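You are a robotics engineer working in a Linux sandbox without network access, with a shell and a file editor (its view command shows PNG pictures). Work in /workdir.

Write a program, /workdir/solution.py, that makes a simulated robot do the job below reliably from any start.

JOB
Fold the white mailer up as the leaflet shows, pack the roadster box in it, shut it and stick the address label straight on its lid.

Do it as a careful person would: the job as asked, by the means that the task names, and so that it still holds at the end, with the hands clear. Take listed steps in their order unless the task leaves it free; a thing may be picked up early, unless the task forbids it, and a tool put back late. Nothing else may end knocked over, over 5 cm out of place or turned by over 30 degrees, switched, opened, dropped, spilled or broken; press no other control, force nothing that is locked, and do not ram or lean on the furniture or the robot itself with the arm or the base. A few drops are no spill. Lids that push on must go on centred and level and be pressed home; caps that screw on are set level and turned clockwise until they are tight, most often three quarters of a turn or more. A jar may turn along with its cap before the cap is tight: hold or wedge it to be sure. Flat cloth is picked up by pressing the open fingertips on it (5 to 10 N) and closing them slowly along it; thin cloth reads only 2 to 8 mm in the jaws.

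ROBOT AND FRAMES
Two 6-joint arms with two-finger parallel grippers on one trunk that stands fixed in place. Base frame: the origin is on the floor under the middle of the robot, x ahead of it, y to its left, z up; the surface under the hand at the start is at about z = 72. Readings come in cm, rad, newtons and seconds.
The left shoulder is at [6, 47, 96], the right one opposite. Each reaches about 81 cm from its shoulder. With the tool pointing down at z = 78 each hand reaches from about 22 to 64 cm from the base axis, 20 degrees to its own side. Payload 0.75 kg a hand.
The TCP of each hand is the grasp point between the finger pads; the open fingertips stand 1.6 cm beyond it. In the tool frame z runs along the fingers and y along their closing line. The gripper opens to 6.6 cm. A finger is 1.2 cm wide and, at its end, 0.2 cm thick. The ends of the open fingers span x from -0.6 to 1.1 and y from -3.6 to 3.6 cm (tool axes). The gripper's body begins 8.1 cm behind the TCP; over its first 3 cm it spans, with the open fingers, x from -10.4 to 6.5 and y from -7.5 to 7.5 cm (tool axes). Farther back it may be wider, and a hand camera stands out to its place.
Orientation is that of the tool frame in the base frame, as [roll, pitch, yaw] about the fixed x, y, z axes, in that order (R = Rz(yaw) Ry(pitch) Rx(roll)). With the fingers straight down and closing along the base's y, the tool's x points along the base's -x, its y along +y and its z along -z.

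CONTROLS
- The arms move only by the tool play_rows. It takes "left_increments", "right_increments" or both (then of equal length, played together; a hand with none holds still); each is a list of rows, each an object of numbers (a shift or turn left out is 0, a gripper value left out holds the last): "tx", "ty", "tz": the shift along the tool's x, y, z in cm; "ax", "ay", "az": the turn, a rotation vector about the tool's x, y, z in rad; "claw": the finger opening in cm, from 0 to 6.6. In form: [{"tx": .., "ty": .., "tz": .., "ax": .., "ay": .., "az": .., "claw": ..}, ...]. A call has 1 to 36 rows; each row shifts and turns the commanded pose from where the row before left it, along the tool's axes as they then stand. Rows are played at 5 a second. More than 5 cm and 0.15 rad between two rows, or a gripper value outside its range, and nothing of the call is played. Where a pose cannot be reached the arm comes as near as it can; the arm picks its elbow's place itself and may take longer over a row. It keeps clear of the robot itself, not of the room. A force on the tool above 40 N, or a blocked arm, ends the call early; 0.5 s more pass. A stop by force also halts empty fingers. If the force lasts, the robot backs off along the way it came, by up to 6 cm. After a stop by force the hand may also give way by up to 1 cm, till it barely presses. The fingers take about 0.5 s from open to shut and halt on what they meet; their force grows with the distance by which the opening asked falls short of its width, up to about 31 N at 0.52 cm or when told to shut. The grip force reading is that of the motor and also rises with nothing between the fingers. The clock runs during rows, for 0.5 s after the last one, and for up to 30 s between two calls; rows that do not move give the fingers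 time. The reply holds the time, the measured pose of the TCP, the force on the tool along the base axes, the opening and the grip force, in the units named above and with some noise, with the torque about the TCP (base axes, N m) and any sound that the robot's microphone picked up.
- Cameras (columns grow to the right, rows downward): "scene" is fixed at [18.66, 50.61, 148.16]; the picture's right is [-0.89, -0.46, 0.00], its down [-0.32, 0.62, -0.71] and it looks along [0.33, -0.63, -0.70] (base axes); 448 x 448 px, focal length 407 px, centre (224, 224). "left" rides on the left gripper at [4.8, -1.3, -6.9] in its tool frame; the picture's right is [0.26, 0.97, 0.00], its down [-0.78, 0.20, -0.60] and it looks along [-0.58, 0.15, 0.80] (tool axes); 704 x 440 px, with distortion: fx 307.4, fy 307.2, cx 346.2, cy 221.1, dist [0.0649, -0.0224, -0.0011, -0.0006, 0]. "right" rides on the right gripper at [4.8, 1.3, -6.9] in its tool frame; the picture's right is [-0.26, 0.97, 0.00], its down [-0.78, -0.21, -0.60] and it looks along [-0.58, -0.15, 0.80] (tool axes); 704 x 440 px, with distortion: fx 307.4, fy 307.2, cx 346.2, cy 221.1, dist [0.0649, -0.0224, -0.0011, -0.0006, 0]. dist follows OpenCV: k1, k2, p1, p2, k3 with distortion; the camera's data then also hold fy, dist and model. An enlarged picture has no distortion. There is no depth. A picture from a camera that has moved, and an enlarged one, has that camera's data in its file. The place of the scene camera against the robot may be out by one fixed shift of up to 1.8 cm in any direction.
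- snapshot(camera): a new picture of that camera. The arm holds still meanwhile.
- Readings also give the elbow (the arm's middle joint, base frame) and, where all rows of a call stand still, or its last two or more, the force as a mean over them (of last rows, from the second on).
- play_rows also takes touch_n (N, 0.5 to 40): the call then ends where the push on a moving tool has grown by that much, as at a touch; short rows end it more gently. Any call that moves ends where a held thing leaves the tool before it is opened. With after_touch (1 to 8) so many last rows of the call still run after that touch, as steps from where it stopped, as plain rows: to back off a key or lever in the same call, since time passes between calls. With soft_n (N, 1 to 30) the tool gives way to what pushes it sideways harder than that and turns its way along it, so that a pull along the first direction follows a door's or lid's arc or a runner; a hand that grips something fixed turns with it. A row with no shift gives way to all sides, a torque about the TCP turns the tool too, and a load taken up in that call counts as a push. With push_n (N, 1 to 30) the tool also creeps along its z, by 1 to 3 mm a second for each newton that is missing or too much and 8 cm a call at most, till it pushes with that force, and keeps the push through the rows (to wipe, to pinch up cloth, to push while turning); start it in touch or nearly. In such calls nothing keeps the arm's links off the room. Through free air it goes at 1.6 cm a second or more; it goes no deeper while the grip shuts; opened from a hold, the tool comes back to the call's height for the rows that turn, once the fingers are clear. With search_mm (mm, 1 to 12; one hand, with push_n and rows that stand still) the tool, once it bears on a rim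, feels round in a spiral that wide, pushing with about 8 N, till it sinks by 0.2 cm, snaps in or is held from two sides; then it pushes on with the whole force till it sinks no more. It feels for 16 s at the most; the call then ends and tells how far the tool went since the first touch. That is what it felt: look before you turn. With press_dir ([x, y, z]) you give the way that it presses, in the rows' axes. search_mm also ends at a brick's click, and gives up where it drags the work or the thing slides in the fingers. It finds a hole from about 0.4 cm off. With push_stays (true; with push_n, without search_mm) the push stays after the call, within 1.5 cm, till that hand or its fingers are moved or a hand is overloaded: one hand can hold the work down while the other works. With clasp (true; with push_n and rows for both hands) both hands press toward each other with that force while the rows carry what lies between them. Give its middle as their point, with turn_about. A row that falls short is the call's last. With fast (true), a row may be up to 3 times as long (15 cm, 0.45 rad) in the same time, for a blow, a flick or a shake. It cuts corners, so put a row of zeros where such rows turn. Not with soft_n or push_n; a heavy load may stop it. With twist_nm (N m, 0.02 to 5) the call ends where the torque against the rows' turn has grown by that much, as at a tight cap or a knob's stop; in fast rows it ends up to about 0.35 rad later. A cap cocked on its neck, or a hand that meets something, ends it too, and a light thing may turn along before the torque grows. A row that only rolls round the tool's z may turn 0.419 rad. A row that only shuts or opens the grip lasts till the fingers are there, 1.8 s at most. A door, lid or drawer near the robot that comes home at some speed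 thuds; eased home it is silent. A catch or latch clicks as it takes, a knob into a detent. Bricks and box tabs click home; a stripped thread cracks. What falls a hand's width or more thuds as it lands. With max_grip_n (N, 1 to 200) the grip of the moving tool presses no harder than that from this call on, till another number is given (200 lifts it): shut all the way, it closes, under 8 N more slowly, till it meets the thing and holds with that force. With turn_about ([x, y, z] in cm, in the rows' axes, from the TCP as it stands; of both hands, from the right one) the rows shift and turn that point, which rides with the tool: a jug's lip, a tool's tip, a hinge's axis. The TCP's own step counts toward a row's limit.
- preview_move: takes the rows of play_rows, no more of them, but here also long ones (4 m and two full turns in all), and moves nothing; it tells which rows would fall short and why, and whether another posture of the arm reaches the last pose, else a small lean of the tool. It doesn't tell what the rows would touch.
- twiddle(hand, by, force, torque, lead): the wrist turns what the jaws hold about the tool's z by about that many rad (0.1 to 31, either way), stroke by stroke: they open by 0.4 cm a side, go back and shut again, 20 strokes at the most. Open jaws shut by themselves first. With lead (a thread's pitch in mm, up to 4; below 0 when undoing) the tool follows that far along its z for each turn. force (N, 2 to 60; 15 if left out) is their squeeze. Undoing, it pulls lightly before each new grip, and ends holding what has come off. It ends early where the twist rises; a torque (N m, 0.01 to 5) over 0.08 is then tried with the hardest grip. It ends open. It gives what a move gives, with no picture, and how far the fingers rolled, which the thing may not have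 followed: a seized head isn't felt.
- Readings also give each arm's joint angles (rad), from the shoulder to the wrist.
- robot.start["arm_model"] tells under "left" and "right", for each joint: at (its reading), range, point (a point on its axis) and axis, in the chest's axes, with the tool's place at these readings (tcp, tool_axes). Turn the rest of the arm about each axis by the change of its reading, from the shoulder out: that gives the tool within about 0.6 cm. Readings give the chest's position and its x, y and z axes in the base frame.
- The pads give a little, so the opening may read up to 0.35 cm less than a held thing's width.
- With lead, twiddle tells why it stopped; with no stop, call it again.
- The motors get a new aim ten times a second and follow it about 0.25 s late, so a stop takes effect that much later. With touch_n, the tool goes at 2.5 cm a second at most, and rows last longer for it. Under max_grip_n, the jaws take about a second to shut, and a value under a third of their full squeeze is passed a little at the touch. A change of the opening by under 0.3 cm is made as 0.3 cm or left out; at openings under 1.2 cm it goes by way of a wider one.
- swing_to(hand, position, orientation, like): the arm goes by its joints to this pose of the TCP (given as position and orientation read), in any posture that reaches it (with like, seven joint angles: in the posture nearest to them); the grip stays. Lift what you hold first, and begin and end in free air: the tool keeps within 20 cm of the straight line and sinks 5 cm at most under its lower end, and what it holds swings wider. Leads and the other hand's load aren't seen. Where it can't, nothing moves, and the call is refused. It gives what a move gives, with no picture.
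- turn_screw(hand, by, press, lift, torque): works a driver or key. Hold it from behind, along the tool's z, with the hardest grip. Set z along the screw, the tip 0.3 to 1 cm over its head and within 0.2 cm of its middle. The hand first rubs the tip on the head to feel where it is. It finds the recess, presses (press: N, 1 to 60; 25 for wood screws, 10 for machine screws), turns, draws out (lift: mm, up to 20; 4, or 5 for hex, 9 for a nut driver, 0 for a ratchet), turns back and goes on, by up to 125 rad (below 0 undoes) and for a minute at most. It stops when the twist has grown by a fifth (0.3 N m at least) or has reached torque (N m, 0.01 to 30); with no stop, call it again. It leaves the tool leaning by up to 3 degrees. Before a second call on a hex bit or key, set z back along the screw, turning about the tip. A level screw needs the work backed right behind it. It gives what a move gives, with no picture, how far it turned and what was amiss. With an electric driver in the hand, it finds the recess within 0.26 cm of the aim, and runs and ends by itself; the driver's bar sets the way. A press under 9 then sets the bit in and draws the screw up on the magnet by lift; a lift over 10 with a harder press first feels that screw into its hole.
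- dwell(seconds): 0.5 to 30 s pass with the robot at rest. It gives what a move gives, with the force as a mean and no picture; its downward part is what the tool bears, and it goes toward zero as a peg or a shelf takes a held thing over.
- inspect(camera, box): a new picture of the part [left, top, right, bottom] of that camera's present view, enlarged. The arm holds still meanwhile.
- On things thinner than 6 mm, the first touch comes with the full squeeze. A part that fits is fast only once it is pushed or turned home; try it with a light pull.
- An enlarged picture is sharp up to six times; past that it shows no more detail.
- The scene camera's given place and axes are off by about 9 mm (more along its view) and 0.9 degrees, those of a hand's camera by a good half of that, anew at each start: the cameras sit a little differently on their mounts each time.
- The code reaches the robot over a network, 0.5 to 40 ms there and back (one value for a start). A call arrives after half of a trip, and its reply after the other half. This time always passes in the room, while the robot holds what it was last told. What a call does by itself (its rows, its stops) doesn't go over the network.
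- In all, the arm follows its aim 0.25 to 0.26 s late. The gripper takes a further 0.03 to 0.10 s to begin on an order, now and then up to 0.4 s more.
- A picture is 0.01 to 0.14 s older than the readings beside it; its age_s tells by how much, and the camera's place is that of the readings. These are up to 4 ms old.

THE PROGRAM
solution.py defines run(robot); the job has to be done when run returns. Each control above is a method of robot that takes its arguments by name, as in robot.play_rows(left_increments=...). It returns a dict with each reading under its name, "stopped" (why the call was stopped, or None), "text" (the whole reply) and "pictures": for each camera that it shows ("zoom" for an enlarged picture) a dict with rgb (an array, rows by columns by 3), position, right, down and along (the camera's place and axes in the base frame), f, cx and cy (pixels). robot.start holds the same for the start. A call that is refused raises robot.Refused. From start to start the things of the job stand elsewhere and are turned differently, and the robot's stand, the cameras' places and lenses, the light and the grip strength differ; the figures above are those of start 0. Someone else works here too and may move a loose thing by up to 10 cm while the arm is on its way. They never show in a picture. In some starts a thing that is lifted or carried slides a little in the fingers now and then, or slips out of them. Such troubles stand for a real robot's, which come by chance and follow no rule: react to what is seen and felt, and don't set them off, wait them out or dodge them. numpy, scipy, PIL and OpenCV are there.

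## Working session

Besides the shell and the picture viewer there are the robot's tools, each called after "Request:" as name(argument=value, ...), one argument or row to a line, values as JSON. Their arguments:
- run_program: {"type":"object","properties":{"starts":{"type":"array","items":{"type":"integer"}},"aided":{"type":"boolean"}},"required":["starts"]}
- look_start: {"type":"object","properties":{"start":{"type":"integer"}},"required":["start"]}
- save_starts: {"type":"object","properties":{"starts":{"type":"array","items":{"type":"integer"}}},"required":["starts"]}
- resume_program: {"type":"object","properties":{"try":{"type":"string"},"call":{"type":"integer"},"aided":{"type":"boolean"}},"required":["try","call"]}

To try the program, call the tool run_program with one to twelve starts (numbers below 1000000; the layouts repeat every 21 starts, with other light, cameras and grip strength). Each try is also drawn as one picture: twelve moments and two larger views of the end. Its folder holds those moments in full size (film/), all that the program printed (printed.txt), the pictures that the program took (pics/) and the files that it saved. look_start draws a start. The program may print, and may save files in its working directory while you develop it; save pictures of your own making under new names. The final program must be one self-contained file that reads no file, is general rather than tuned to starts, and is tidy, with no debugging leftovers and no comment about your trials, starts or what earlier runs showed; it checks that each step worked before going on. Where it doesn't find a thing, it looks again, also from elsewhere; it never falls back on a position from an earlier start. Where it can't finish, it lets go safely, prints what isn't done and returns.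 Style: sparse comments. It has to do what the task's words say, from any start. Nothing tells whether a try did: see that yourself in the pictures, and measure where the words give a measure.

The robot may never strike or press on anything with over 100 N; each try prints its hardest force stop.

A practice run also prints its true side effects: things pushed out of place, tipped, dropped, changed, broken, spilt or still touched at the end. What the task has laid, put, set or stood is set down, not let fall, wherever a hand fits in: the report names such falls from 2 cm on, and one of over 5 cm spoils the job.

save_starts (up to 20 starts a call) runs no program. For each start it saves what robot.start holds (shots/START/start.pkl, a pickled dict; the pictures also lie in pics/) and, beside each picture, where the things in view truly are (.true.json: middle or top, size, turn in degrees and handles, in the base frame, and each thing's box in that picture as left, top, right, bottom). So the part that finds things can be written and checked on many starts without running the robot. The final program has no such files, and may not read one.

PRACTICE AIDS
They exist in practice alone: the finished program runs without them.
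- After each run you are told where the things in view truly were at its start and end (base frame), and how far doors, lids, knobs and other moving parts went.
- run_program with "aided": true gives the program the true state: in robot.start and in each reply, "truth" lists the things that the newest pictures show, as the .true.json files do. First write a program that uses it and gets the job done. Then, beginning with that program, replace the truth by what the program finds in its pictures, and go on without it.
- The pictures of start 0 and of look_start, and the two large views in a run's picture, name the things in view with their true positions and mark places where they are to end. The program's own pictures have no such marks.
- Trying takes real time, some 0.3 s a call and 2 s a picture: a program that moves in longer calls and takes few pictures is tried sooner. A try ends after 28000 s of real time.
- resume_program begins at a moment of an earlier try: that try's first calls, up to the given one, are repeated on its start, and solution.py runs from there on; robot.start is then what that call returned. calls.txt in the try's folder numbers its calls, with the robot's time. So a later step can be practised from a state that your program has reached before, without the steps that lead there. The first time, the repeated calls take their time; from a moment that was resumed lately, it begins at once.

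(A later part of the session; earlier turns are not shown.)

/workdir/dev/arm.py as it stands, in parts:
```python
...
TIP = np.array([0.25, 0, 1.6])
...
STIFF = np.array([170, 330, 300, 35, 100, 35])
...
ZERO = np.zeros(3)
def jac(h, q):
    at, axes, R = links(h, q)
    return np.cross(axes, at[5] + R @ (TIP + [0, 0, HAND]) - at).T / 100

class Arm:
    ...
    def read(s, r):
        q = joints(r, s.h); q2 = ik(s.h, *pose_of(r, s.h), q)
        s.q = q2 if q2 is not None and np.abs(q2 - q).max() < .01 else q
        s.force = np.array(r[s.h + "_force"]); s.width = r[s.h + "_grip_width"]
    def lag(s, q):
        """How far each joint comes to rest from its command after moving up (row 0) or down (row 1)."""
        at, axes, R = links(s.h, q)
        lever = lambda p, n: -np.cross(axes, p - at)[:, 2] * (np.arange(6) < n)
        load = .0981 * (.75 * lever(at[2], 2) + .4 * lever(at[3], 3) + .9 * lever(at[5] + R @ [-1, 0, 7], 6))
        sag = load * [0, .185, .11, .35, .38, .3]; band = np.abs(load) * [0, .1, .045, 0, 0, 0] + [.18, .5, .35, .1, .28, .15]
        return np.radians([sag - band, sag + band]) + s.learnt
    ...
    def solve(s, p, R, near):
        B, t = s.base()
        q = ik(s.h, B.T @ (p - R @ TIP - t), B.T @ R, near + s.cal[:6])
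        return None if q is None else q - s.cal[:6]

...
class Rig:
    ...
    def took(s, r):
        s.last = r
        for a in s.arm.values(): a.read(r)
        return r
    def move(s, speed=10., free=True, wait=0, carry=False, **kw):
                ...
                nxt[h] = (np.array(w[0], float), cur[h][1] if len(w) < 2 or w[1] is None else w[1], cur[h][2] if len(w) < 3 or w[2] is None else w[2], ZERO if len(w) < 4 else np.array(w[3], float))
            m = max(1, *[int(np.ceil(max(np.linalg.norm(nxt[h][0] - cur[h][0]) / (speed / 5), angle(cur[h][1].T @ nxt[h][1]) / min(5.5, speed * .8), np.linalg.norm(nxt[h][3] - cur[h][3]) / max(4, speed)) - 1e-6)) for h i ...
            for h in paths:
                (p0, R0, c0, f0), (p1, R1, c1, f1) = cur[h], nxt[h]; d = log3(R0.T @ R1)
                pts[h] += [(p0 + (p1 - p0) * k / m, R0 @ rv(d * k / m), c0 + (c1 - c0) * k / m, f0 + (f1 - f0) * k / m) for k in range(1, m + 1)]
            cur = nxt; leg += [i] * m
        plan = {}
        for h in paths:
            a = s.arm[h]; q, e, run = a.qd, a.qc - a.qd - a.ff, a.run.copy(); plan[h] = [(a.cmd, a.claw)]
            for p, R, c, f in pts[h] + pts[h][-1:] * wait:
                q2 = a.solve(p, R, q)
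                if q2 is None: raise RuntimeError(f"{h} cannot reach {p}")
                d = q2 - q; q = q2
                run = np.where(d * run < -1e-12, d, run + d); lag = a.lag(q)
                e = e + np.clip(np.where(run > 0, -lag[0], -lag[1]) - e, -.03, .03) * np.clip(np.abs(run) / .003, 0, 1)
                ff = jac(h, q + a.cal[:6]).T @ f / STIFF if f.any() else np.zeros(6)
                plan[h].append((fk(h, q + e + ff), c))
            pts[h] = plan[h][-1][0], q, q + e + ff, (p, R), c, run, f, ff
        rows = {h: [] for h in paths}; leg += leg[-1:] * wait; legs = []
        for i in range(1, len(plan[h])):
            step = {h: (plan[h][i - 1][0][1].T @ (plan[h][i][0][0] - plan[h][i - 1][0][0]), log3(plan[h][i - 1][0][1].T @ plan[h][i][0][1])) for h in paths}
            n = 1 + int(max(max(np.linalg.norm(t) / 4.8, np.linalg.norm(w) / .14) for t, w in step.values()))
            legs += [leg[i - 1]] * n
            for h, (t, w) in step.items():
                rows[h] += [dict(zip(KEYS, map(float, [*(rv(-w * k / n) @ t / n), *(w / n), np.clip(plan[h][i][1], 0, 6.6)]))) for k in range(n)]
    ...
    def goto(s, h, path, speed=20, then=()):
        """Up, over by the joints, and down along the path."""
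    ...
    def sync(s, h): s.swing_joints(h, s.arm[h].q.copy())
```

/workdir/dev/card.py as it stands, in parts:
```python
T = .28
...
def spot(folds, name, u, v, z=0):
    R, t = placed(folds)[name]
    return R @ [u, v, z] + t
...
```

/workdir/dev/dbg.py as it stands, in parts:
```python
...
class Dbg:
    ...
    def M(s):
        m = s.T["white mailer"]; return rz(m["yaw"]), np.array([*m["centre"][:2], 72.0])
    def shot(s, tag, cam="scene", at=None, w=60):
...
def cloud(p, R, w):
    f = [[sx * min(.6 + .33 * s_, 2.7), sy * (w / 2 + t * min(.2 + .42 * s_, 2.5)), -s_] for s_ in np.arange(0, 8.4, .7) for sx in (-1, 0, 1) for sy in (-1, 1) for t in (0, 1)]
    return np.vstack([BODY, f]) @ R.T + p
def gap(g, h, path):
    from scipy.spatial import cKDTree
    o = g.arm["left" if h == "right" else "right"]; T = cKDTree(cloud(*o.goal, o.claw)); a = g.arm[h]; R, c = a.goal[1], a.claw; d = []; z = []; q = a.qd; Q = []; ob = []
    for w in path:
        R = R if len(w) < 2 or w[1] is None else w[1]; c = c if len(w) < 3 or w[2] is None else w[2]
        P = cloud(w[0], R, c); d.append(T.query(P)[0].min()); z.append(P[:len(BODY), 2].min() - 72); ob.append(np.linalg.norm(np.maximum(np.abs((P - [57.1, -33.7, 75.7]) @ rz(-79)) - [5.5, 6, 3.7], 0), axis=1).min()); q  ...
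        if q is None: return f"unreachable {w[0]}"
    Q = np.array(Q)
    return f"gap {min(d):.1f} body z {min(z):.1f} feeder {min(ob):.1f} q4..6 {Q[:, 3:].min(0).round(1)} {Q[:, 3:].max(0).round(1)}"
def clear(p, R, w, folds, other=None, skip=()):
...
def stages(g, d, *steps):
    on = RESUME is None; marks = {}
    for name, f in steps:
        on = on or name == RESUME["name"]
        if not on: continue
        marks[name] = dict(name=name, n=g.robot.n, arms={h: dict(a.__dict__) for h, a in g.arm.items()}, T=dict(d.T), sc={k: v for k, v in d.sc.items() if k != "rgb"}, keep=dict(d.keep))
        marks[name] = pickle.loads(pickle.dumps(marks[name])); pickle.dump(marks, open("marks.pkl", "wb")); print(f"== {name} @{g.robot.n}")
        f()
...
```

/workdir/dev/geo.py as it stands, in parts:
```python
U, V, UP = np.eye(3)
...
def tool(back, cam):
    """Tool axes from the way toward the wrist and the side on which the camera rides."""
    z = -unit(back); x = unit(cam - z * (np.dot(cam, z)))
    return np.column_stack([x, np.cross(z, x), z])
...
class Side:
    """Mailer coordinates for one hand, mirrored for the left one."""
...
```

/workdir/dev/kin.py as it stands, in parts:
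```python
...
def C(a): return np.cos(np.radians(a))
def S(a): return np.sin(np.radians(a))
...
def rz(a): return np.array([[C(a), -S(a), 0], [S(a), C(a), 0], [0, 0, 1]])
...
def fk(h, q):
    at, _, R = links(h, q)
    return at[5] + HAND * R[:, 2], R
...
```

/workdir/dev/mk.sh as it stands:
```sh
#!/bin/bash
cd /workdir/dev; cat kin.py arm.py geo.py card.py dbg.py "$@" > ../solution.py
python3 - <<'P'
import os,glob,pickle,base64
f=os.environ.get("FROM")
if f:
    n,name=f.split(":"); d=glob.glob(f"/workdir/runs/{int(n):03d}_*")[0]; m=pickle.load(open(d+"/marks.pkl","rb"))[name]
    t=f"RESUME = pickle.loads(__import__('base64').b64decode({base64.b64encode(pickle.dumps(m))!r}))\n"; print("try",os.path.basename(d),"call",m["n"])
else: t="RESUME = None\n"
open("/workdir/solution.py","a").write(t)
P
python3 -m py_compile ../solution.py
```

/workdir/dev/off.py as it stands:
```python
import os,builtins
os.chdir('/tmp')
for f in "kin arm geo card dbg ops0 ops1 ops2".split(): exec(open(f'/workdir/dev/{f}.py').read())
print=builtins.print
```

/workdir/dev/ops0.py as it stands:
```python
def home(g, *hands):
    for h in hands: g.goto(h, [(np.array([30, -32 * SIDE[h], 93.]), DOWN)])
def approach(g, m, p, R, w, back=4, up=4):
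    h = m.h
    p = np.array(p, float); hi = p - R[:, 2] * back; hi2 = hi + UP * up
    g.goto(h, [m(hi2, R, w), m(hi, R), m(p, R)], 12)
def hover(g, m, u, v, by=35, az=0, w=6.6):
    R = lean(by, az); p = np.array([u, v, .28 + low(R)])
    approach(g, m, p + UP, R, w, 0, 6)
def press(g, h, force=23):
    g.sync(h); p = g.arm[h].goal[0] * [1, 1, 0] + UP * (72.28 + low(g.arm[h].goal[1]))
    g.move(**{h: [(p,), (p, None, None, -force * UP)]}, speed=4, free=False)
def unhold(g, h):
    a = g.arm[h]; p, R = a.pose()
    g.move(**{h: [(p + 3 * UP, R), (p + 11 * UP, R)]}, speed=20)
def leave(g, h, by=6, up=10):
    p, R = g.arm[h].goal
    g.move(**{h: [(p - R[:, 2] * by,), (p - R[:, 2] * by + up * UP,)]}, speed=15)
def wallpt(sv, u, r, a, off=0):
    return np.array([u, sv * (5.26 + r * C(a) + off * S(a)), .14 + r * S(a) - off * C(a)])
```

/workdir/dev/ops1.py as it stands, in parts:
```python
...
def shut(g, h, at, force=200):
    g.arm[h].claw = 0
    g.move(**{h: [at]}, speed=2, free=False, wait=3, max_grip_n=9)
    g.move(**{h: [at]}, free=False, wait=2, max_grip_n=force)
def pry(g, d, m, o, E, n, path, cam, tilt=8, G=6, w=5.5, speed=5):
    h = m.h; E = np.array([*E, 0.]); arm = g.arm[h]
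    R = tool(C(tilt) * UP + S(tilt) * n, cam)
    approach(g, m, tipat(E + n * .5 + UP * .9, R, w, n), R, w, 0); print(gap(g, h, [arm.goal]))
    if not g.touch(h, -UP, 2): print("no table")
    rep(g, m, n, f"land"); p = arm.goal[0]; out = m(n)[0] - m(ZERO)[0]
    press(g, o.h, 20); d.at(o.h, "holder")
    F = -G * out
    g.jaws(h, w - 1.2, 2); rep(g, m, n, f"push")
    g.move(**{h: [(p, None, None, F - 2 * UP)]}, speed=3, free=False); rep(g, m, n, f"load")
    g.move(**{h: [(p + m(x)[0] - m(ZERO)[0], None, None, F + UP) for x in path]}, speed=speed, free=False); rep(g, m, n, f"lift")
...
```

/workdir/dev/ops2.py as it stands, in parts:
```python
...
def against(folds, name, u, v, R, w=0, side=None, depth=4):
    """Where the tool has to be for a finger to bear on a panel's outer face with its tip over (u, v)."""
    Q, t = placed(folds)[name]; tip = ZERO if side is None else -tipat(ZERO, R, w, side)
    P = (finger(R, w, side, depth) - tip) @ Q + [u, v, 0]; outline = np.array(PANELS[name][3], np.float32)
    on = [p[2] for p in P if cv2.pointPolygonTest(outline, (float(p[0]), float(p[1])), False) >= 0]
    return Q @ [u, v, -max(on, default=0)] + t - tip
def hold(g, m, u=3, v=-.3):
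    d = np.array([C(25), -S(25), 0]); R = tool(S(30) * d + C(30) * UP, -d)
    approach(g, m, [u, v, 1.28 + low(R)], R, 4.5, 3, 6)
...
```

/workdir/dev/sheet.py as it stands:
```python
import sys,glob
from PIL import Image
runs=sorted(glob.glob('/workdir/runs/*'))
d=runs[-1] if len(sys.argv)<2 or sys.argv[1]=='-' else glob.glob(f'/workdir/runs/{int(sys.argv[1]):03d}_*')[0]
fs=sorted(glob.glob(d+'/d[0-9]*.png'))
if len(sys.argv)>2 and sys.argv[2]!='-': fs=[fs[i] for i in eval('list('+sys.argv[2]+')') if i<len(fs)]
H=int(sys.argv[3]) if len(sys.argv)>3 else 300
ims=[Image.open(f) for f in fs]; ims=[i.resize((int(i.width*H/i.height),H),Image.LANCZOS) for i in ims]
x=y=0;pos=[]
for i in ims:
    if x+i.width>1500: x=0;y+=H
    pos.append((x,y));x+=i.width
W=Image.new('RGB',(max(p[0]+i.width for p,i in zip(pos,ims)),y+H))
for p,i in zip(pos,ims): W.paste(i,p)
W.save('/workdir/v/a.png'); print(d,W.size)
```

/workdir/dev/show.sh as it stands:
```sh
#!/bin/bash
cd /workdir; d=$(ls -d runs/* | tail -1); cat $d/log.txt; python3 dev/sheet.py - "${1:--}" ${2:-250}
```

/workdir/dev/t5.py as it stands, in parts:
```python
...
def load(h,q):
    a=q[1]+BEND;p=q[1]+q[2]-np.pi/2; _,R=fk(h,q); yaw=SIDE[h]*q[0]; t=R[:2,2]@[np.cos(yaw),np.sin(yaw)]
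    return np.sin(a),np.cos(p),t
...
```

```bash
cd /workdir; cat > /tmp/a.py <<'P'
exec(open('/workdir/dev/off.py').read())
O=pickle.load(open('/workdir/runs/060_start8/prev.pkl','rb'))
for k,Q,s,t in O:
    m=re.search(r"\(row (\d+): ([^;]*); short by ([\d.]+)",t)
    if not m: print(k,(s+Q@TIP)[1:].round(),'free'); continue
    if 'body' not in m[2]: print(k,(s+Q@TIP)[1:].round(),m[1],m[2][:25]); continue
    p=s+Q@TIP-[int(m[1])-1-float(m[3]),0,0]
    P=cloud(p,Q,6.6); o=[]
    for zt in (78,81,84,87): 
        X=P[P[:,2]<zt]; o.append(X[:,0].min() if len(X) else np.nan)
    print(k,p.round(1),'minx below z78,81,84,87',np.round(o,1),'wrist',(p-21.6*Q[:,2]).round(1))
P
python3 /tmp/a.py
```

```text
0 [22.2  0.  73. ] minx below z78,81,84,87 [19.9 19.3 10.7 10.6] wrist [21.6 -0.5 94.6]
0 [ 22.2 -15.   73. ] minx below z78,81,84,87 [19.9 19.3 10.7 10.6] wrist [ 21.6 -15.5  94.6]
0 [ 22.2 -30.   73. ] minx below z78,81,84,87 [19.9 19.3 10.7 10.6] wrist [ 21.6 -30.5  94.6]
0 [ 20. -15.  79.] minx below z78,81,84,87 [ nan 18.7 17.7 17.1] wrist [ 19.4 -15.5 100.6]
0 [-15.  86.] free
0 [-45.  73.] 1 joint 6 at its end (1 is 
1 [24.1  0.  73. ] minx below z78,81,84,87 [21.9 17.8 17.7 17.7] wrist [24.  -0.1 94.6]
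1 [ 24.2 -15.   73. ] minx below z78,81,84,87 [22.  17.9 17.8 17.8] wrist [ 24.1 -15.1  94.6]
1 [ 24.1 -30.   73. ] minx below z78,81,84,87 [21.9 17.8 17.7 17.7] wrist [ 24.  -30.1  94.6]
1 [ 19.4 -15.   79. ] minx below z78,81,84,87 [ nan 18.3 17.2 13.1] wrist [ 19.3 -15.1 100.6]
1 [-15.  86.] free
1 [ 24.2 -45.   73. ] minx below z78,81,84,87 [22.  17.9 17.8 17.8] wrist [ 24.1 -45.1  94.6]
2 [25.5  0.  73. ] minx below z78,81,84,87 [19.9 19.6 17.9 17.9] wrist [25.3 -0.1 94.6]
2 [ 25.5 -15.   73. ] minx below z78,81,84,87 [19.9 19.6 17.9 17.9] wrist [ 25.3 -15.1  94.6]
2 [ 25.5 -30.   73. ] minx below z78,81,84,87 [19.9 19.6 17.9 17.9] wrist [ 25.3 -30.1  94.6]
2 [ 23.3 -15.   79. ] minx below z78,81,84,87 [ nan 19.2 17.7 17.4] wrist [ 23.1 -15.1 100.6]
2 [-15.  86.] 36 joint 6 at its end (1 is 
2 [ 25.5 -45.   73. ] minx below z78,81,84,87 [19.9 19.6 17.9 17.9] wrist [ 25.3 -45.1  94.6]
3 [29.4  0.  73. ] minx below z78,81,84,87 [26.7 18.2 18.1 18.1] wrist [ 29.3 -10.9  91.6]
3 [-15.  73.] 1 joint 6 at its end (1 is 
3 [-30.  73.] 1 joint 6 at its end (1 is 
3 [-15.  79.] 1 joint 6 at its end (1 is 
3 [-15.  86.] free
3 [-45.  73.] 1 joint 6 at its end (1 is 
4 [24.5  0.  73. ] minx below z78,81,84,87 [17.9 17.8 17.7 17.7] wrist [ 23.7 -11.2  91.5]
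4 [ 24.5 -15.   73. ] minx below z78,81,84,87 [17.9 17.8 17.7 17.7] wrist [ 23.7 -26.2  91.5]
4 [ 24.5 -30.   73. ] minx below z78,81,84,87 [17.9 17.8 17.7 17.7] wrist [ 23.7 -41.2  91.5]
4 [ 20.6 -15.   79. ] minx below z78,81,84,87 [19.7 18.  14.  13.9] wrist [ 19.8 -26.2  97.5]
4 [-15.  86.] free
4 [ 24.5 -45.   73. ] minx below z78,81,84,87 [17.9 17.8 17.7 17.7] wrist [ 23.7 -56.2  91.5]
5 [24.1  0.  73. ] minx below z78,81,84,87 [17.7 17.7 17.7 17.7] wrist [ 24.  -18.6  83.9]
5 [ 24.2 -15.   73. ] minx below z78,81,84,87 [17.8 17.8 17.8 17.8] wrist [ 24.1 -33.6  83.9]
5 [ 24.1 -30.   73. ] minx below z78,81,84,87 [17.7 17.7 17.7 17.7] wrist [ 24.  -48.6  83.9]
5 [ 20.7 -15.   79. ] minx below z78,81,84,87 [17.9 14.3 14.3 14.3] wrist [ 20.6 -33.6  89.9]
5 [ 19. -15.  86.] minx below z78,81,84,87 [ nan  nan 16.5 15.7] wrist [ 18.9 -33.6  96.9]
5 [ 24.2 -45.   73. ] minx below z78,81,84,87 [17.8 17.8 17.8 17.8] wrist [ 24.1 -63.6  83.9]
6 [25.4  0.  73. ] minx below z78,81,84,87 [17.8 17.8 17.8 17.8] wrist [ 25.3 -18.6  83.9]
6 [-15.  73.] 15 joint 6 at its end (1 is 
6 [-30.  73.] 11 joint 6 at its end (1 is 
6 [ 25.4 -15.   79. ] minx below z78,81,84,87 [22.3 19.5 17.8 17.8] wrist [ 25.3 -33.6  89.9]
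6 [-15.  86.] 36 joint 6 at its end (1 is 
6 [-45.  73.] 17 joint 6 at its end (1 is 
7 [ 0. 73.] 3 joint 6 at its end (1 is 
7 [-15.  73.] 1 joint 6 at its end (1 is 
7 [-30.  73.] 1 joint 6 at its end (1 is 
7 [-15.  79.] 1 joint 6 at its end (1 is 
7 [-15.  86.] 8 joint 6 at its end (1 is 
7 [-45.  73.] 1 joint 6 at its end (1 is 
8 [34.6  0.  73. ] minx below z78,81,84,87 [18.8 17.4 17.4 17.4] wrist [23.4 -0.6 91.4]
8 [ 34.6 -15.   73. ] minx below z78,81,84,87 [18.8 17.4 17.4 17.4] wrist [ 23.4 -15.6  91.4]
8 [ 34.6 -30.   73. ] minx below z78,81,84,87 [18.8 17.4 17.4 17.4] wrist [ 23.4 -30.6  91.4]
8 [ 33.6 -15.   79. ] minx below z78,81,84,87 [ nan 30.3 17.8 16.4] wrist [ 22.4 -15.6  97.4]
8 [-15.  86.] free
8 [ 35. -45.  73.] minx below z78,81,84,87 [19.2 17.8 17.8 17.8] wrist [ 23.8 -45.6  91.4]
9 [34. -0. 73.] minx below z78,81,84,87 [21.3 18.3 15.1 14. ] wrist [18.4 -6.6 86.4]
9 [ 33.7 -15.   73. ] minx below z78,81,84,87 [21.  18.  14.8 13.7] wrist [ 18.1 -21.6  86.4]
9 [-30.  73.] 1 joint 6 at its end (1 is 
9 [ 29.3 -15.   79. ] minx below z78,81,84,87 [ nan 16.6 16.6 13.6] wrist [ 13.7 -21.6  92.4]
9 [-15.  86.] free
9 [-45.  73.] 1 joint 4, 6 at its end (1 
10 [ 0. 73.] 1 joint 2 at its end (1 is 
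10 [ 20. -15.  73.] minx below z78,81,84,87 [19.4 16.8 16.7 16.7] wrist [ 27.7 -22.   91.9]
10 [ 20. -30.  73.] minx below z78,81,84,87 [19.4 16.8 16.7 16.7] wrist [ 27.7 -37.   91.9]
10 [ 18.6 -15.   79. ] minx below z78,81,84,87 [18.  18.  18.  15.4] wrist [ 26.3 -22.   97.9]
10 [-15.  86.] free
10 [ 20. -45.  73.] minx below z78,81,84,87 [19.4 16.8 16.7 16.7] wrist [ 27.7 -52.   91.9]
```

```bash
cd /workdir/dev; python3 - <<'P'
s=open('arm.py').read()
old=s[s.index("            a = s.arm[h]; q, e, run = a.qd"):s.index("                plan[h].append((fk(h, q + e + ff), c))")]
new='''            a = s.arm[h]; q, e, run, ff = a.qd, a.qc - a.qd - a.ff, a.run.copy(), a.ff; plan[h] = [(a.cmd, a.claw)]
            for p, R, c, f in pts[h] + pts[h][-1:] * wait:
                q2 = a.solve(p, R, q)
                if q2 is None: raise RuntimeError(f"{h} cannot reach {p}")
                ff2 = jac(h, q2 + a.cal[:6]).T @ f / STIFF
                d = q2 - q + (ff2 - ff) * (np.abs(ff2) > np.abs(ff)); q, ff = q2, ff2
                run = np.where(d * run < -1e-12, d, run + d); lag = a.lag(q)
                e = e + np.clip(np.where(run > 0, -lag[0], -lag[1]) - e, -.03, .03) * np.clip(np.abs(run) / .003, 0, 1)
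'''
s=s.replace(old,new)
open('arm.py','w').write(s)
s=open('dbg.py').read()
s=s.replace('return f"gap {min(d):.1f} body','return f"stand {sx:.1f} gap {min(d):.1f} body').replace("Q = []; ob = []","Q = []; ob = []; sx = 99").replace("d.append(T.query(P)[0].min());","d.append(T.query(P)[0].min()); sx = min(sx, P[P[:, 2] < 84, 0].min(initial=99) - 18);")
open('dbg.py','w').write(s)
s=open('ops2.py').read()
s=s[:s.index("def hold(")]+'''def hold(g, d, m, to=None):
    h = m.h; R = tool([S(25), 0, C(25)], -U); p = np.array([3.2, -5.26, 1.8])
    def edge(a, w, z=None): return m([3.2 + ((z or 1.8) - 1.8) * .47, -5.4 - 4.74 * C(a) + w / 2, z or 1.8], R, w)
    g.goto(h, [edge(50, 5, 8)]); g.move(**{h: [edge(50, 5)]}, speed=8)
    g.move(**{h: [edge(a, 4) for a in (70, 84)]}, speed=3, free=False)
    shut(g, h, m(p, R, 0)); d.at(h)
    if to: g.move(**{h: [Side(to, m.sign)(p, R)]}, speed=5, free=False)
def bear(g, h, force=15):
    g.sync(h); p = g.arm[h].goal[0]
    g.move(**{h: [(p, None, None, -force * UP)]}, speed=4, free=False)
def ear(g, d, m, sv):
    h = m.h; name = "RBE" if sv > 0 else "RFE"; wall = "BW" if sv > 0 else "FW"; w = 5.5 if sv > 0 else 0
    def at(e, a, rho=3, up=0):
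        R = tool([np.interp(e, [10, 100], [.42, .1]), np.interp(e, [10, 100], [0, -.1]), 1] if sv > 0 else [.1, 0, 1], -U)
        return m(against({wall: a if sv > 0 else 90, name: e}, name, 8.5 + rho, sv * 7.5, R, w, V if w else None) - R[:, 2] * up, R, w)
    path = [at(-15, 74, 3.3), at(10, 82), at(35, 86), at(60, 88), at(80, 88), at(100, 88), at(120, 88), at(132, 88), at(144, 88)]
    g.goto(h, [at(-15, 74, 3.8, 6)], then=path); print(gap(g, h, path))
    g.move(**{h: path[:1]}, speed=10); g.move(**{h: path[1:]}, speed=6, free=False); d.at(h); d.shot("ear", w=70)
    g.took(g.robot.dwell(seconds=12))
    g.move(**{h: [at(125, 88, 3.3), at(100, 86, 3.7), at(65, 82, 4), at(62, 82, 4, 6)]}, speed=8, free=False); d.shot("rest", w=70)
def flap(a, top): return dict(ROW=a, RWT=min(top * .7, 60 + top / 6), RIW=top - min(top * .7, 60 + top / 6))
def pryflap(g, d, m, o):
    h = m.h; E = np.array([18.68, -.8, 0])
    pry(g, d, m, o, E[:2], U, [spot(flap(*x), "RIW", *E) - E for x in ((0, 13), (0, 26), (3, 38), (8, 46))], V, hold=bear)
    d.shot('pried', at=m([12, 0, 0])[0], w=50)
    p = g.arm[h].goal[0]; out = m(U)[0] - m(ZERO)[0]
    g.move(**{h: [(p + 2 * out + UP,), (p + 5 * out + 2 * UP,)]}, max_grip_n=200, free=False); d.shot("rest", at=m([12, 0, 0])[0], w=50)
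def roll(g, d, m):
    h = m.h; arm = g.arm[h]
    def tilt(by): return tool([S(by), -.1, C(by)], V)
    def edge(a, top, out=0):
        R = tilt(12); return m(spot(flap(a, top), "RIW", 18.68, 0, .1) + R[:, 2] * 1.1 + U * (.62 + out), R, 0)
    def at(a, top, by, w=0, rho=3.2):
        R = tilt(by)
        return m(against(flap(a, top), "RIW", 14.31 + rho, 0, R, w, -U if w else None, .4), R, w)
    up = [[edge(2, 18), edge(8, 30)], [edge(20, 40), edge(36, 48)], [at(55, 54, 12), at(72, 56, 12)]]
    over = [[at(84, 60, 10, 2), at(90, 68, 8, 4)], [at(92, 80, 4, 4.6), at(92, 95, 2, 4.6)], [at(92, 115, 2, 4.3), at(92, 135, 2, 3.5)], [at(91, 150, 2, 2.8), at(90, 165, 1, 1.9)]]
    g.goto(h, [m([21, 0, 3], tilt(12), 0)], then=sum(up + over, [])); print(gap(g, h, sum(up + over, [])))
    g.move(**{h: [m([20.3, 0, .3]), m([19.3, 0, .3])]}, speed=4, free=False); d.at(h); d.shot("under", at=m([12, 0, 0])[0], w=50)
    for x in up + over: g.move(**{h: x}, speed=5, free=False); d.at(h); d.shot("roll", at=m([8, 0, 3])[0], w=50)
    d.shot("roll", cam=h)
    shut(g, h, m([8.49, 0, 1.7], tilt(0), 0), 20); d.at(h); d.shot("shut", at=m([8, 0, 3])[0], w=50)
    arm.claw = 3; g.move(**{h: [arm.goal[:1]]}, free=False, wait=2, max_grip_n=200); leave(g, h, 6, 3); d.shot("done", cam=h); d.shot("done", w=70)
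'''
open('ops2.py','w').write(s)
s=open('ops1.py').read()
s=s.replace("w=5.5, speed=5):","w=5.5, speed=5, hold=None):").replace('''    press(g, o.h, 20); d.at(o.h, "holder")''','''    (hold or press)(g, o.h, 20); d.at(o.h, "holder")''')
open('ops1.py','w').write(s)
P
cat > e9.py <<'P'
def go(g, d):
    L = lambda: Side(d.M(), -1); Rr = lambda: Side(d.M(), 1)
    def held():
        hold(g, d, L(), (rz(-90), np.array([37, 0, 72.]))); bear(g, "left"); d.at("left"); d.shot("hold")
    def ears(m, o): ear(g, d, m, 1); ear(g, d, m, -1)
    stages(g, d, ("ears", held), ("ears2", lambda: ears(Rr(), L())), ("pry", lambda: pryflap(g, d, Rr(), L())), ("roll", lambda: roll(g, d, Rr())), ("left", lambda: 0))
P
FROM=58:ears ./mk.sh ops0.py ops1.py ops2.py e9.py
```

```text
try 058_start8 call 122
```

Request:
resume_program(
  try="058_start8",
  call=122,
  aided=true,
)

```text
start 8: the program ran to its end; ended at 304 s after 72 calls; force stops 0; side effects: parcel front is still touched; picture: runs/061_start8/film.png
truly, at the start (base frame, cm): white mailer middle [37.9, -1.5, 72.1], turned -85.0 degrees; roadster box middle [53.6, 31.9, 73.7], turned 41.0 degrees; white mailer inside top [38.3, -1.5, 72.3], turned -85.0 degrees; address label middle [52.9, -34.6, 79.5], turned -79.0 degrees; white mailer left outer wall middle [36.9, 9.7, 72.1], turned to -0.0 degrees (shut 90.0, open 0.0); white mailer left wall top middle [36.6, 12.4, 72.1], turned to 0.0 degrees (shut 90.0, open 0.0); white mailer left front ear middle [29.4, 8.5, 72.1], turned to -0.0 degrees (shut 90.0, open 0.0); white mailer left inner wall middle [36.4, 15.1, 72.1], turned to 0.0 degrees (shut 90.0, open 0.0); white mailer left back ear middle [44.4, 9.9, 72.1], turned to 0.0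 degrees (shut 90.0, open 0.0); white mailer right front ear middle [31.3, -12.9, 72.1], turned to -0.0 degrees (shut 90.0, open 0.0); white mailer front wall middle [30.3, -2.2, 72.1], turned to 0.0 degrees (shut 90.0, open 0.0); white mailer right outer wall middle [38.9, -12.7, 72.1], turned to -0.0 degrees (shut 90.0, open 0.0); white mailer right wall top middle [39.1, -15.4, 72.1], turned to 0.0 degrees (shut 90.0, open 0.0); white mailer right inner wall middle [39.4, -18.1, 72.1], turned to 0.0 degrees (shut 90.0, open 0.0); white mailer back wall middle [45.5, -0.8, 72.1], turned to -0.0 degrees (shut 90.0, open 0.0); white mailer left lid wing middle [52.2, 9.2, 72.1], turned to 0.0 degrees (shut 90.0, open 0.0)
truly, at the end (base frame, cm): white mailer middle [36.7, 0.6, 72.2], turned -90.0 degrees; roadster box middle [53.6, 31.9, 73.7], turned 41.0 degrees; white mailer inside top [37.1, 0.6, 72.3], turned -90.0 degrees; address label middle [52.9, -34.6, 79.5], turned -79.0 degrees; white mailer front wall middle [31.5, 0.6, 74.5], turned to 90.9 degrees (shut 90.0, open 0.0); white mailer right inner wall middle [36.7, -9.4, 77.9], turned to 64.0 degrees (shut 90.0, open 0.0); white mailer right wall top middle [36.7, -11.3, 76.2], turned to 30.9 degrees (shut 90.0, open 0.0); white mailer left outer wall middle [36.7, 11.9, 72.2], turned to 0.4 degrees (shut 90.0, open 0.0); white mailer right lid wing middle [45.8, -8.8, 81.3], turned to -0.4 degrees (shut 90.0, open 0.0); white mailer right front ear middle [33.8, -8.0, 74.4], turned to 87.0 degrees (shut 90.0, open 0.0); white mailer right back ear middle [40.3, -8.2, 74.9], turned to 82.5 degrees (shut 90.0, open 0.0); white mailer right outer wall middle [36.7, -9.8, 74.0], turned to 50.5 degrees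 (shut 90.0, open 0.0); white mailer left wall top middle [36.7, 14.6, 72.2], turned to 0.0 degrees (shut 90.0, open 0.0); white mailer back wall middle [42.5, 0.6, 74.5], turned to 76.3 degrees (shut 90.0, open 0.0); white mailer left back ear middle [42.5, 11.4, 74.4], turned to -1.2 degrees (shut 90.0, open 0.0); white mailer lid middle [45.7, 0.6, 81.2], turned to -17.0 degrees (shut 90.0, open 0.0)
truly, parts that move: white mailer left outer wall turns from 90 (shut) to 0 (open) degrees: -0 at the start, -0 to 0.4 on the way, 0.4 at the end; white mailer left wall top turns from 90 (shut) to 0 (open) degrees: 0 at the start, 0 to 0 on the way, 0 at the end; white mailer left front ear turns from 90 (shut) to 0 (open) degrees: -0 at the start, -1.1 to -0 on the way, -1 at the end; white mailer left inner wall turns from 90 (shut) to 0 (open) degrees: 0 at the start, 0 to 0 on the way, -0 at the end; white mailer left back ear turns from 90 (shut) to 0 (open) degrees: 0 at the start, -1.4 to 0 on the way, -1.2 at the end; white mailer right front ear turns from 90 (shut) to 0 (open) degrees: -0 at the start, -0 to 137.9 on the way, 87 at the end; white mailer front wall turns from 90 (shut) to 0 (open) degrees: 0 at the start, 0 to 90.9 on the way, 90.9 at the end; white mailer right outer wall turns from 90 (shut) to 0 (open) degrees: -0 at the start, -0 to 90.5 on the way, 50.5 at the end
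```

```bash
cd /workdir; dev/show.sh - 250
```

```text
== ears @122
     l tip [-3.26 -5.31  1.85] err [-0.06 -0.05  0.05] F [ 1.2  1.5 -0.4] w 0.17
     l tip [-1.82 -2.11  1.81] err [-0.16  0.08 -0.04] F [ 4.7  2.7 16.3] w 0.17
[0] hold: BW=73 FW=90 LBE=-1 LID=-16 RBE=7 RFE=5 RWT=1 M=[36.9, 0.2, 72.2] -90.0 t0
== ears2 @133
stand 9.8 gap 1.9 body z 7.4 feeder 7.1 q4..6 [-0.   0.5  1.8] [0.6 0.7 2.5]
     r tip [6.84 0.05 2.24] err [0.13 0.08 0.04] F [ 5.9 -3.8  3.1] w 5.49
[1] ear: BW=82 FW=90 LBE=-1 LID=-17 RBE=140 RFE=5 RWT=1 M=[36.9, 0.2, 72.2] -90.0 t0
[2] rest: BW=73 FW=90 LBE=-1 RBE=82 RFE=5 RWT=1 M=[36.8, 0.2, 72.2] -90.0 t0
stand 4.3 gap 2.0 body z 10.1 feeder 15.8 q4..6 [0.1 0.6 2.4] [0.1 0.8 2.5]
     r tip [ 6.98 -2.2   2.38] err [0.15 0.15 0.  ] F [ 7.  -3.1  2. ] w 0.0
[3] ear: BW=73 FW=91 LBE=-1 LID=-17 RBE=82 RFE=137 RWT=1 M=[36.8, 0.3, 72.2] -90.0 t0
[4] rest: BW=73 FW=91 LBE=-1 LID=-17 RBE=82 RFE=82 RWT=1 M=[36.8, 0.3, 72.2] -90.0 t0
== pry @152
stand 6.8 gap 10.6 body z 8.3 feeder 12.2 q4..6 [ 0.2  0.6 -2.5] [ 0.2  0.6 -2.5]
  ! play_rows stopped in row 5 (right hand): the force on the tool changed by as much as was asked; the commanded pose now lies on the row's line, as far along as the tool got
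    land [19.24 -0.84  0.22] [ 1.9 -3.   0.5] 5.49
    holder l tip [-3.27 -5.21  1.75] err [-0.04  0.02 -0.04] F [ 9.   5.6 19.4] w 0.17
    push [18.82 -0.74  0.29] [ 2.1 -0.4 -0.1] 4.34
    load [18.65 -0.58  0.46] [12.3 -2.6  0.5] 4.44
    lift [15.71 -0.47  6.24] [ 2.7 -0.5 -4.1] 4.34
[5] pried: BW=73 FW=91 LBE=-1 RBE=82 RFE=82 RIW=15 ROW=18 RWT=30 M=[36.8, 0.6, 72.2] -89.0 t0
[6] rest: BW=73 FW=91 LBE=-1 LID=-17 RBE=82 RFE=82 RIW=1 ROW=2 RWT=9 M=[36.8, 0.6, 72.2] -89.0 t0
== roll @166
stand 6.7 gap 0.6 body z 7.2 feeder 10.0 q4..6 [-0.1  0.4 -2.7] [ 0.2  0.9 -2.1]
     r tip [19.4  -0.06  0.23] err [ 0.1  -0.06 -0.07] F [ 4.2 -4.1  2.2] w 0.0
[7] under: BW=73 FW=91 LBE=-1 RBE=82 RFE=82 RIW=1 ROW=2 RWT=9 M=[36.8, 0.6, 72.2] -89.0 t0
     r tip [18.28 -0.05  2.68] err [ 0.24 -0.16 -0.05] F [ 3.3 -2.3 -3.1] w 0.0
[8] roll: BW=73 FW=91 LBE=-1 RBE=82 RFE=82 RIW=8 ROW=8 RWT=20 M=[36.8, 0.6, 72.2] -89.0 t0
     r tip [14.03  0.03  6.94] err [ 0.19 -0.08  0.07] F [ 2.8 -2.  -3.4] w 0.0
[9] roll: BW=73 FW=90 LBE=-1 LID=-17 RBE=82 RFE=83 RIW=15 ROW=31 RWT=38 M=[36.8, 0.6, 72.1] -89.0 t0
     r tip [8.43 0.18 8.12] err [0.08 0.18 0.06] F [ 5.7 -3.9  1.5] w 0.0
[10] roll: BW=73 FW=90 LBE=-1 LID=-17 RBE=82 RFE=88 RIW=13 ROW=68 RWT=47 M=[36.8, 0.7, 72.1] -89.0 t0
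     r tip [7.44 0.18 6.93] err [-0.1   0.18  0.38] F [ 5.4 -3.2  3.5] w 4.03
[11] roll: BW=73 FW=90 LBE=-1 LID=-17 RBE=94 RFE=90 RIW=14 ROW=90 RWT=50 M=[36.8, 0.7, 72.2] -89.0 t0
     r tip [7.11 0.17 5.24] err [-0.12  0.17  0.32] F [ 4.6 -2.8  3.6] w 4.62
[12] roll: BW=73 FW=90 LBE=-1 LID=-17 RBE=99 RFE=90 RIW=30 ROW=90 RWT=64 M=[36.8, 0.7, 72.2] -89.0 t0
     r tip [7.28 0.14 3.22] err [-0.24  0.14  0.49] F [-2.4  1.6  6.1] w 3.53
[13] roll: BW=73 FW=90 LBE=-1 LID=-17 RBE=95 RFE=90 RIW=79 ROW=90 RWT=52 M=[36.8, 0.7, 72.1] -89.0 t0
     r tip [7.91 0.18 2.86] err [-0.31  0.18  0.96] F [ 3.9 -3.6 17.4] w 2.1
[14] roll: BW=74 FW=90 LBE=-1 LID=-17 RBE=89 RFE=89 RIW=108 ROW=89 RWT=44 M=[36.8, 0.7, 72.1] -89.0 t0
[15] roll: BW=74 FW=90 LBE=-1 LFE=-1 RBE=89 RFE=89 RIW=108 ROW=89 RWT=44 M=[36.8, 0.7, 72.1] -89.0 t0
     r tip [7.96 0.18 2.84] err [-0.63  0.18  1.14] F [ 6.3 -6.5 14.3] w 1.99
[16] shut: BW=75 FW=90 LBE=-1 LFE=-1 RBE=89 RFE=89 RIW=112 ROW=89 RWT=42 M=[36.8, 0.7, 72.1] -89.0 t0
[17] done: BW=76 FW=91 LBE=-1 LID=-17 RBE=82 RFE=87 RIW=64 ROW=50 RWT=31 M=[36.7, 0.6, 72.2] -90.0 t0
[18] done: BW=76 FW=91 LBE=-1 LID=-17 RBE=82 RFE=87 RIW=64 ROW=50 RWT=31 M=[36.7, 0.6, 72.2] -90.0 t0
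== left @194
/workdir/runs/061_start8 (1500, 1000)
```

```bash
cd /workdir; ls; ls dev; wc -l dev/*.py
```

```text
__pycache__
dev
pics
runs
shots
solution.py
start0
v
arm.py
base0.py
card.py
dbg.py
e1.py
e10.py
e2.py
e3.py
e4.py
e5.py
e6.py
e7.py
e8.py
e9.py
fit.pkl
fit2.pkl
geo.py
kin.py
mk.sh
off.py
ops0.py
ops1.py
ops2.py
rect.py
sheet.py
show.sh
t1.py
t2.py
t3.py
t4.py
t5.py
t6.py
t7.py
t8.py
t9.py
  166 dev/arm.py
   46 dev/base0.py
   32 dev/card.py
   85 dev/dbg.py
   24 dev/e1.py
   13 dev/e10.py
   44 dev/e2.py
   31 dev/e3.py
   23 dev/e4.py
   37 dev/e5.py
   15 dev/e6.py
   20 dev/e7.py
   21 dev/e8.py
    6 dev/e9.py
   26 dev/geo.py
   48 dev/kin.py
    4 dev/off.py
   20 dev/ops0.py
   79 dev/ops1.py
   53 dev/ops2.py
   19 dev/rect.py
   15 dev/sheet.py
   24 dev/t1.py
   63 dev/t2.py
   11 dev/t3.py
   35 dev/t4.py
   23 dev/t5.py
   17 dev/t6.py
   12 dev/t7.py
   11 dev/t8.py
    8 dev/t9.py
 1031 total
```

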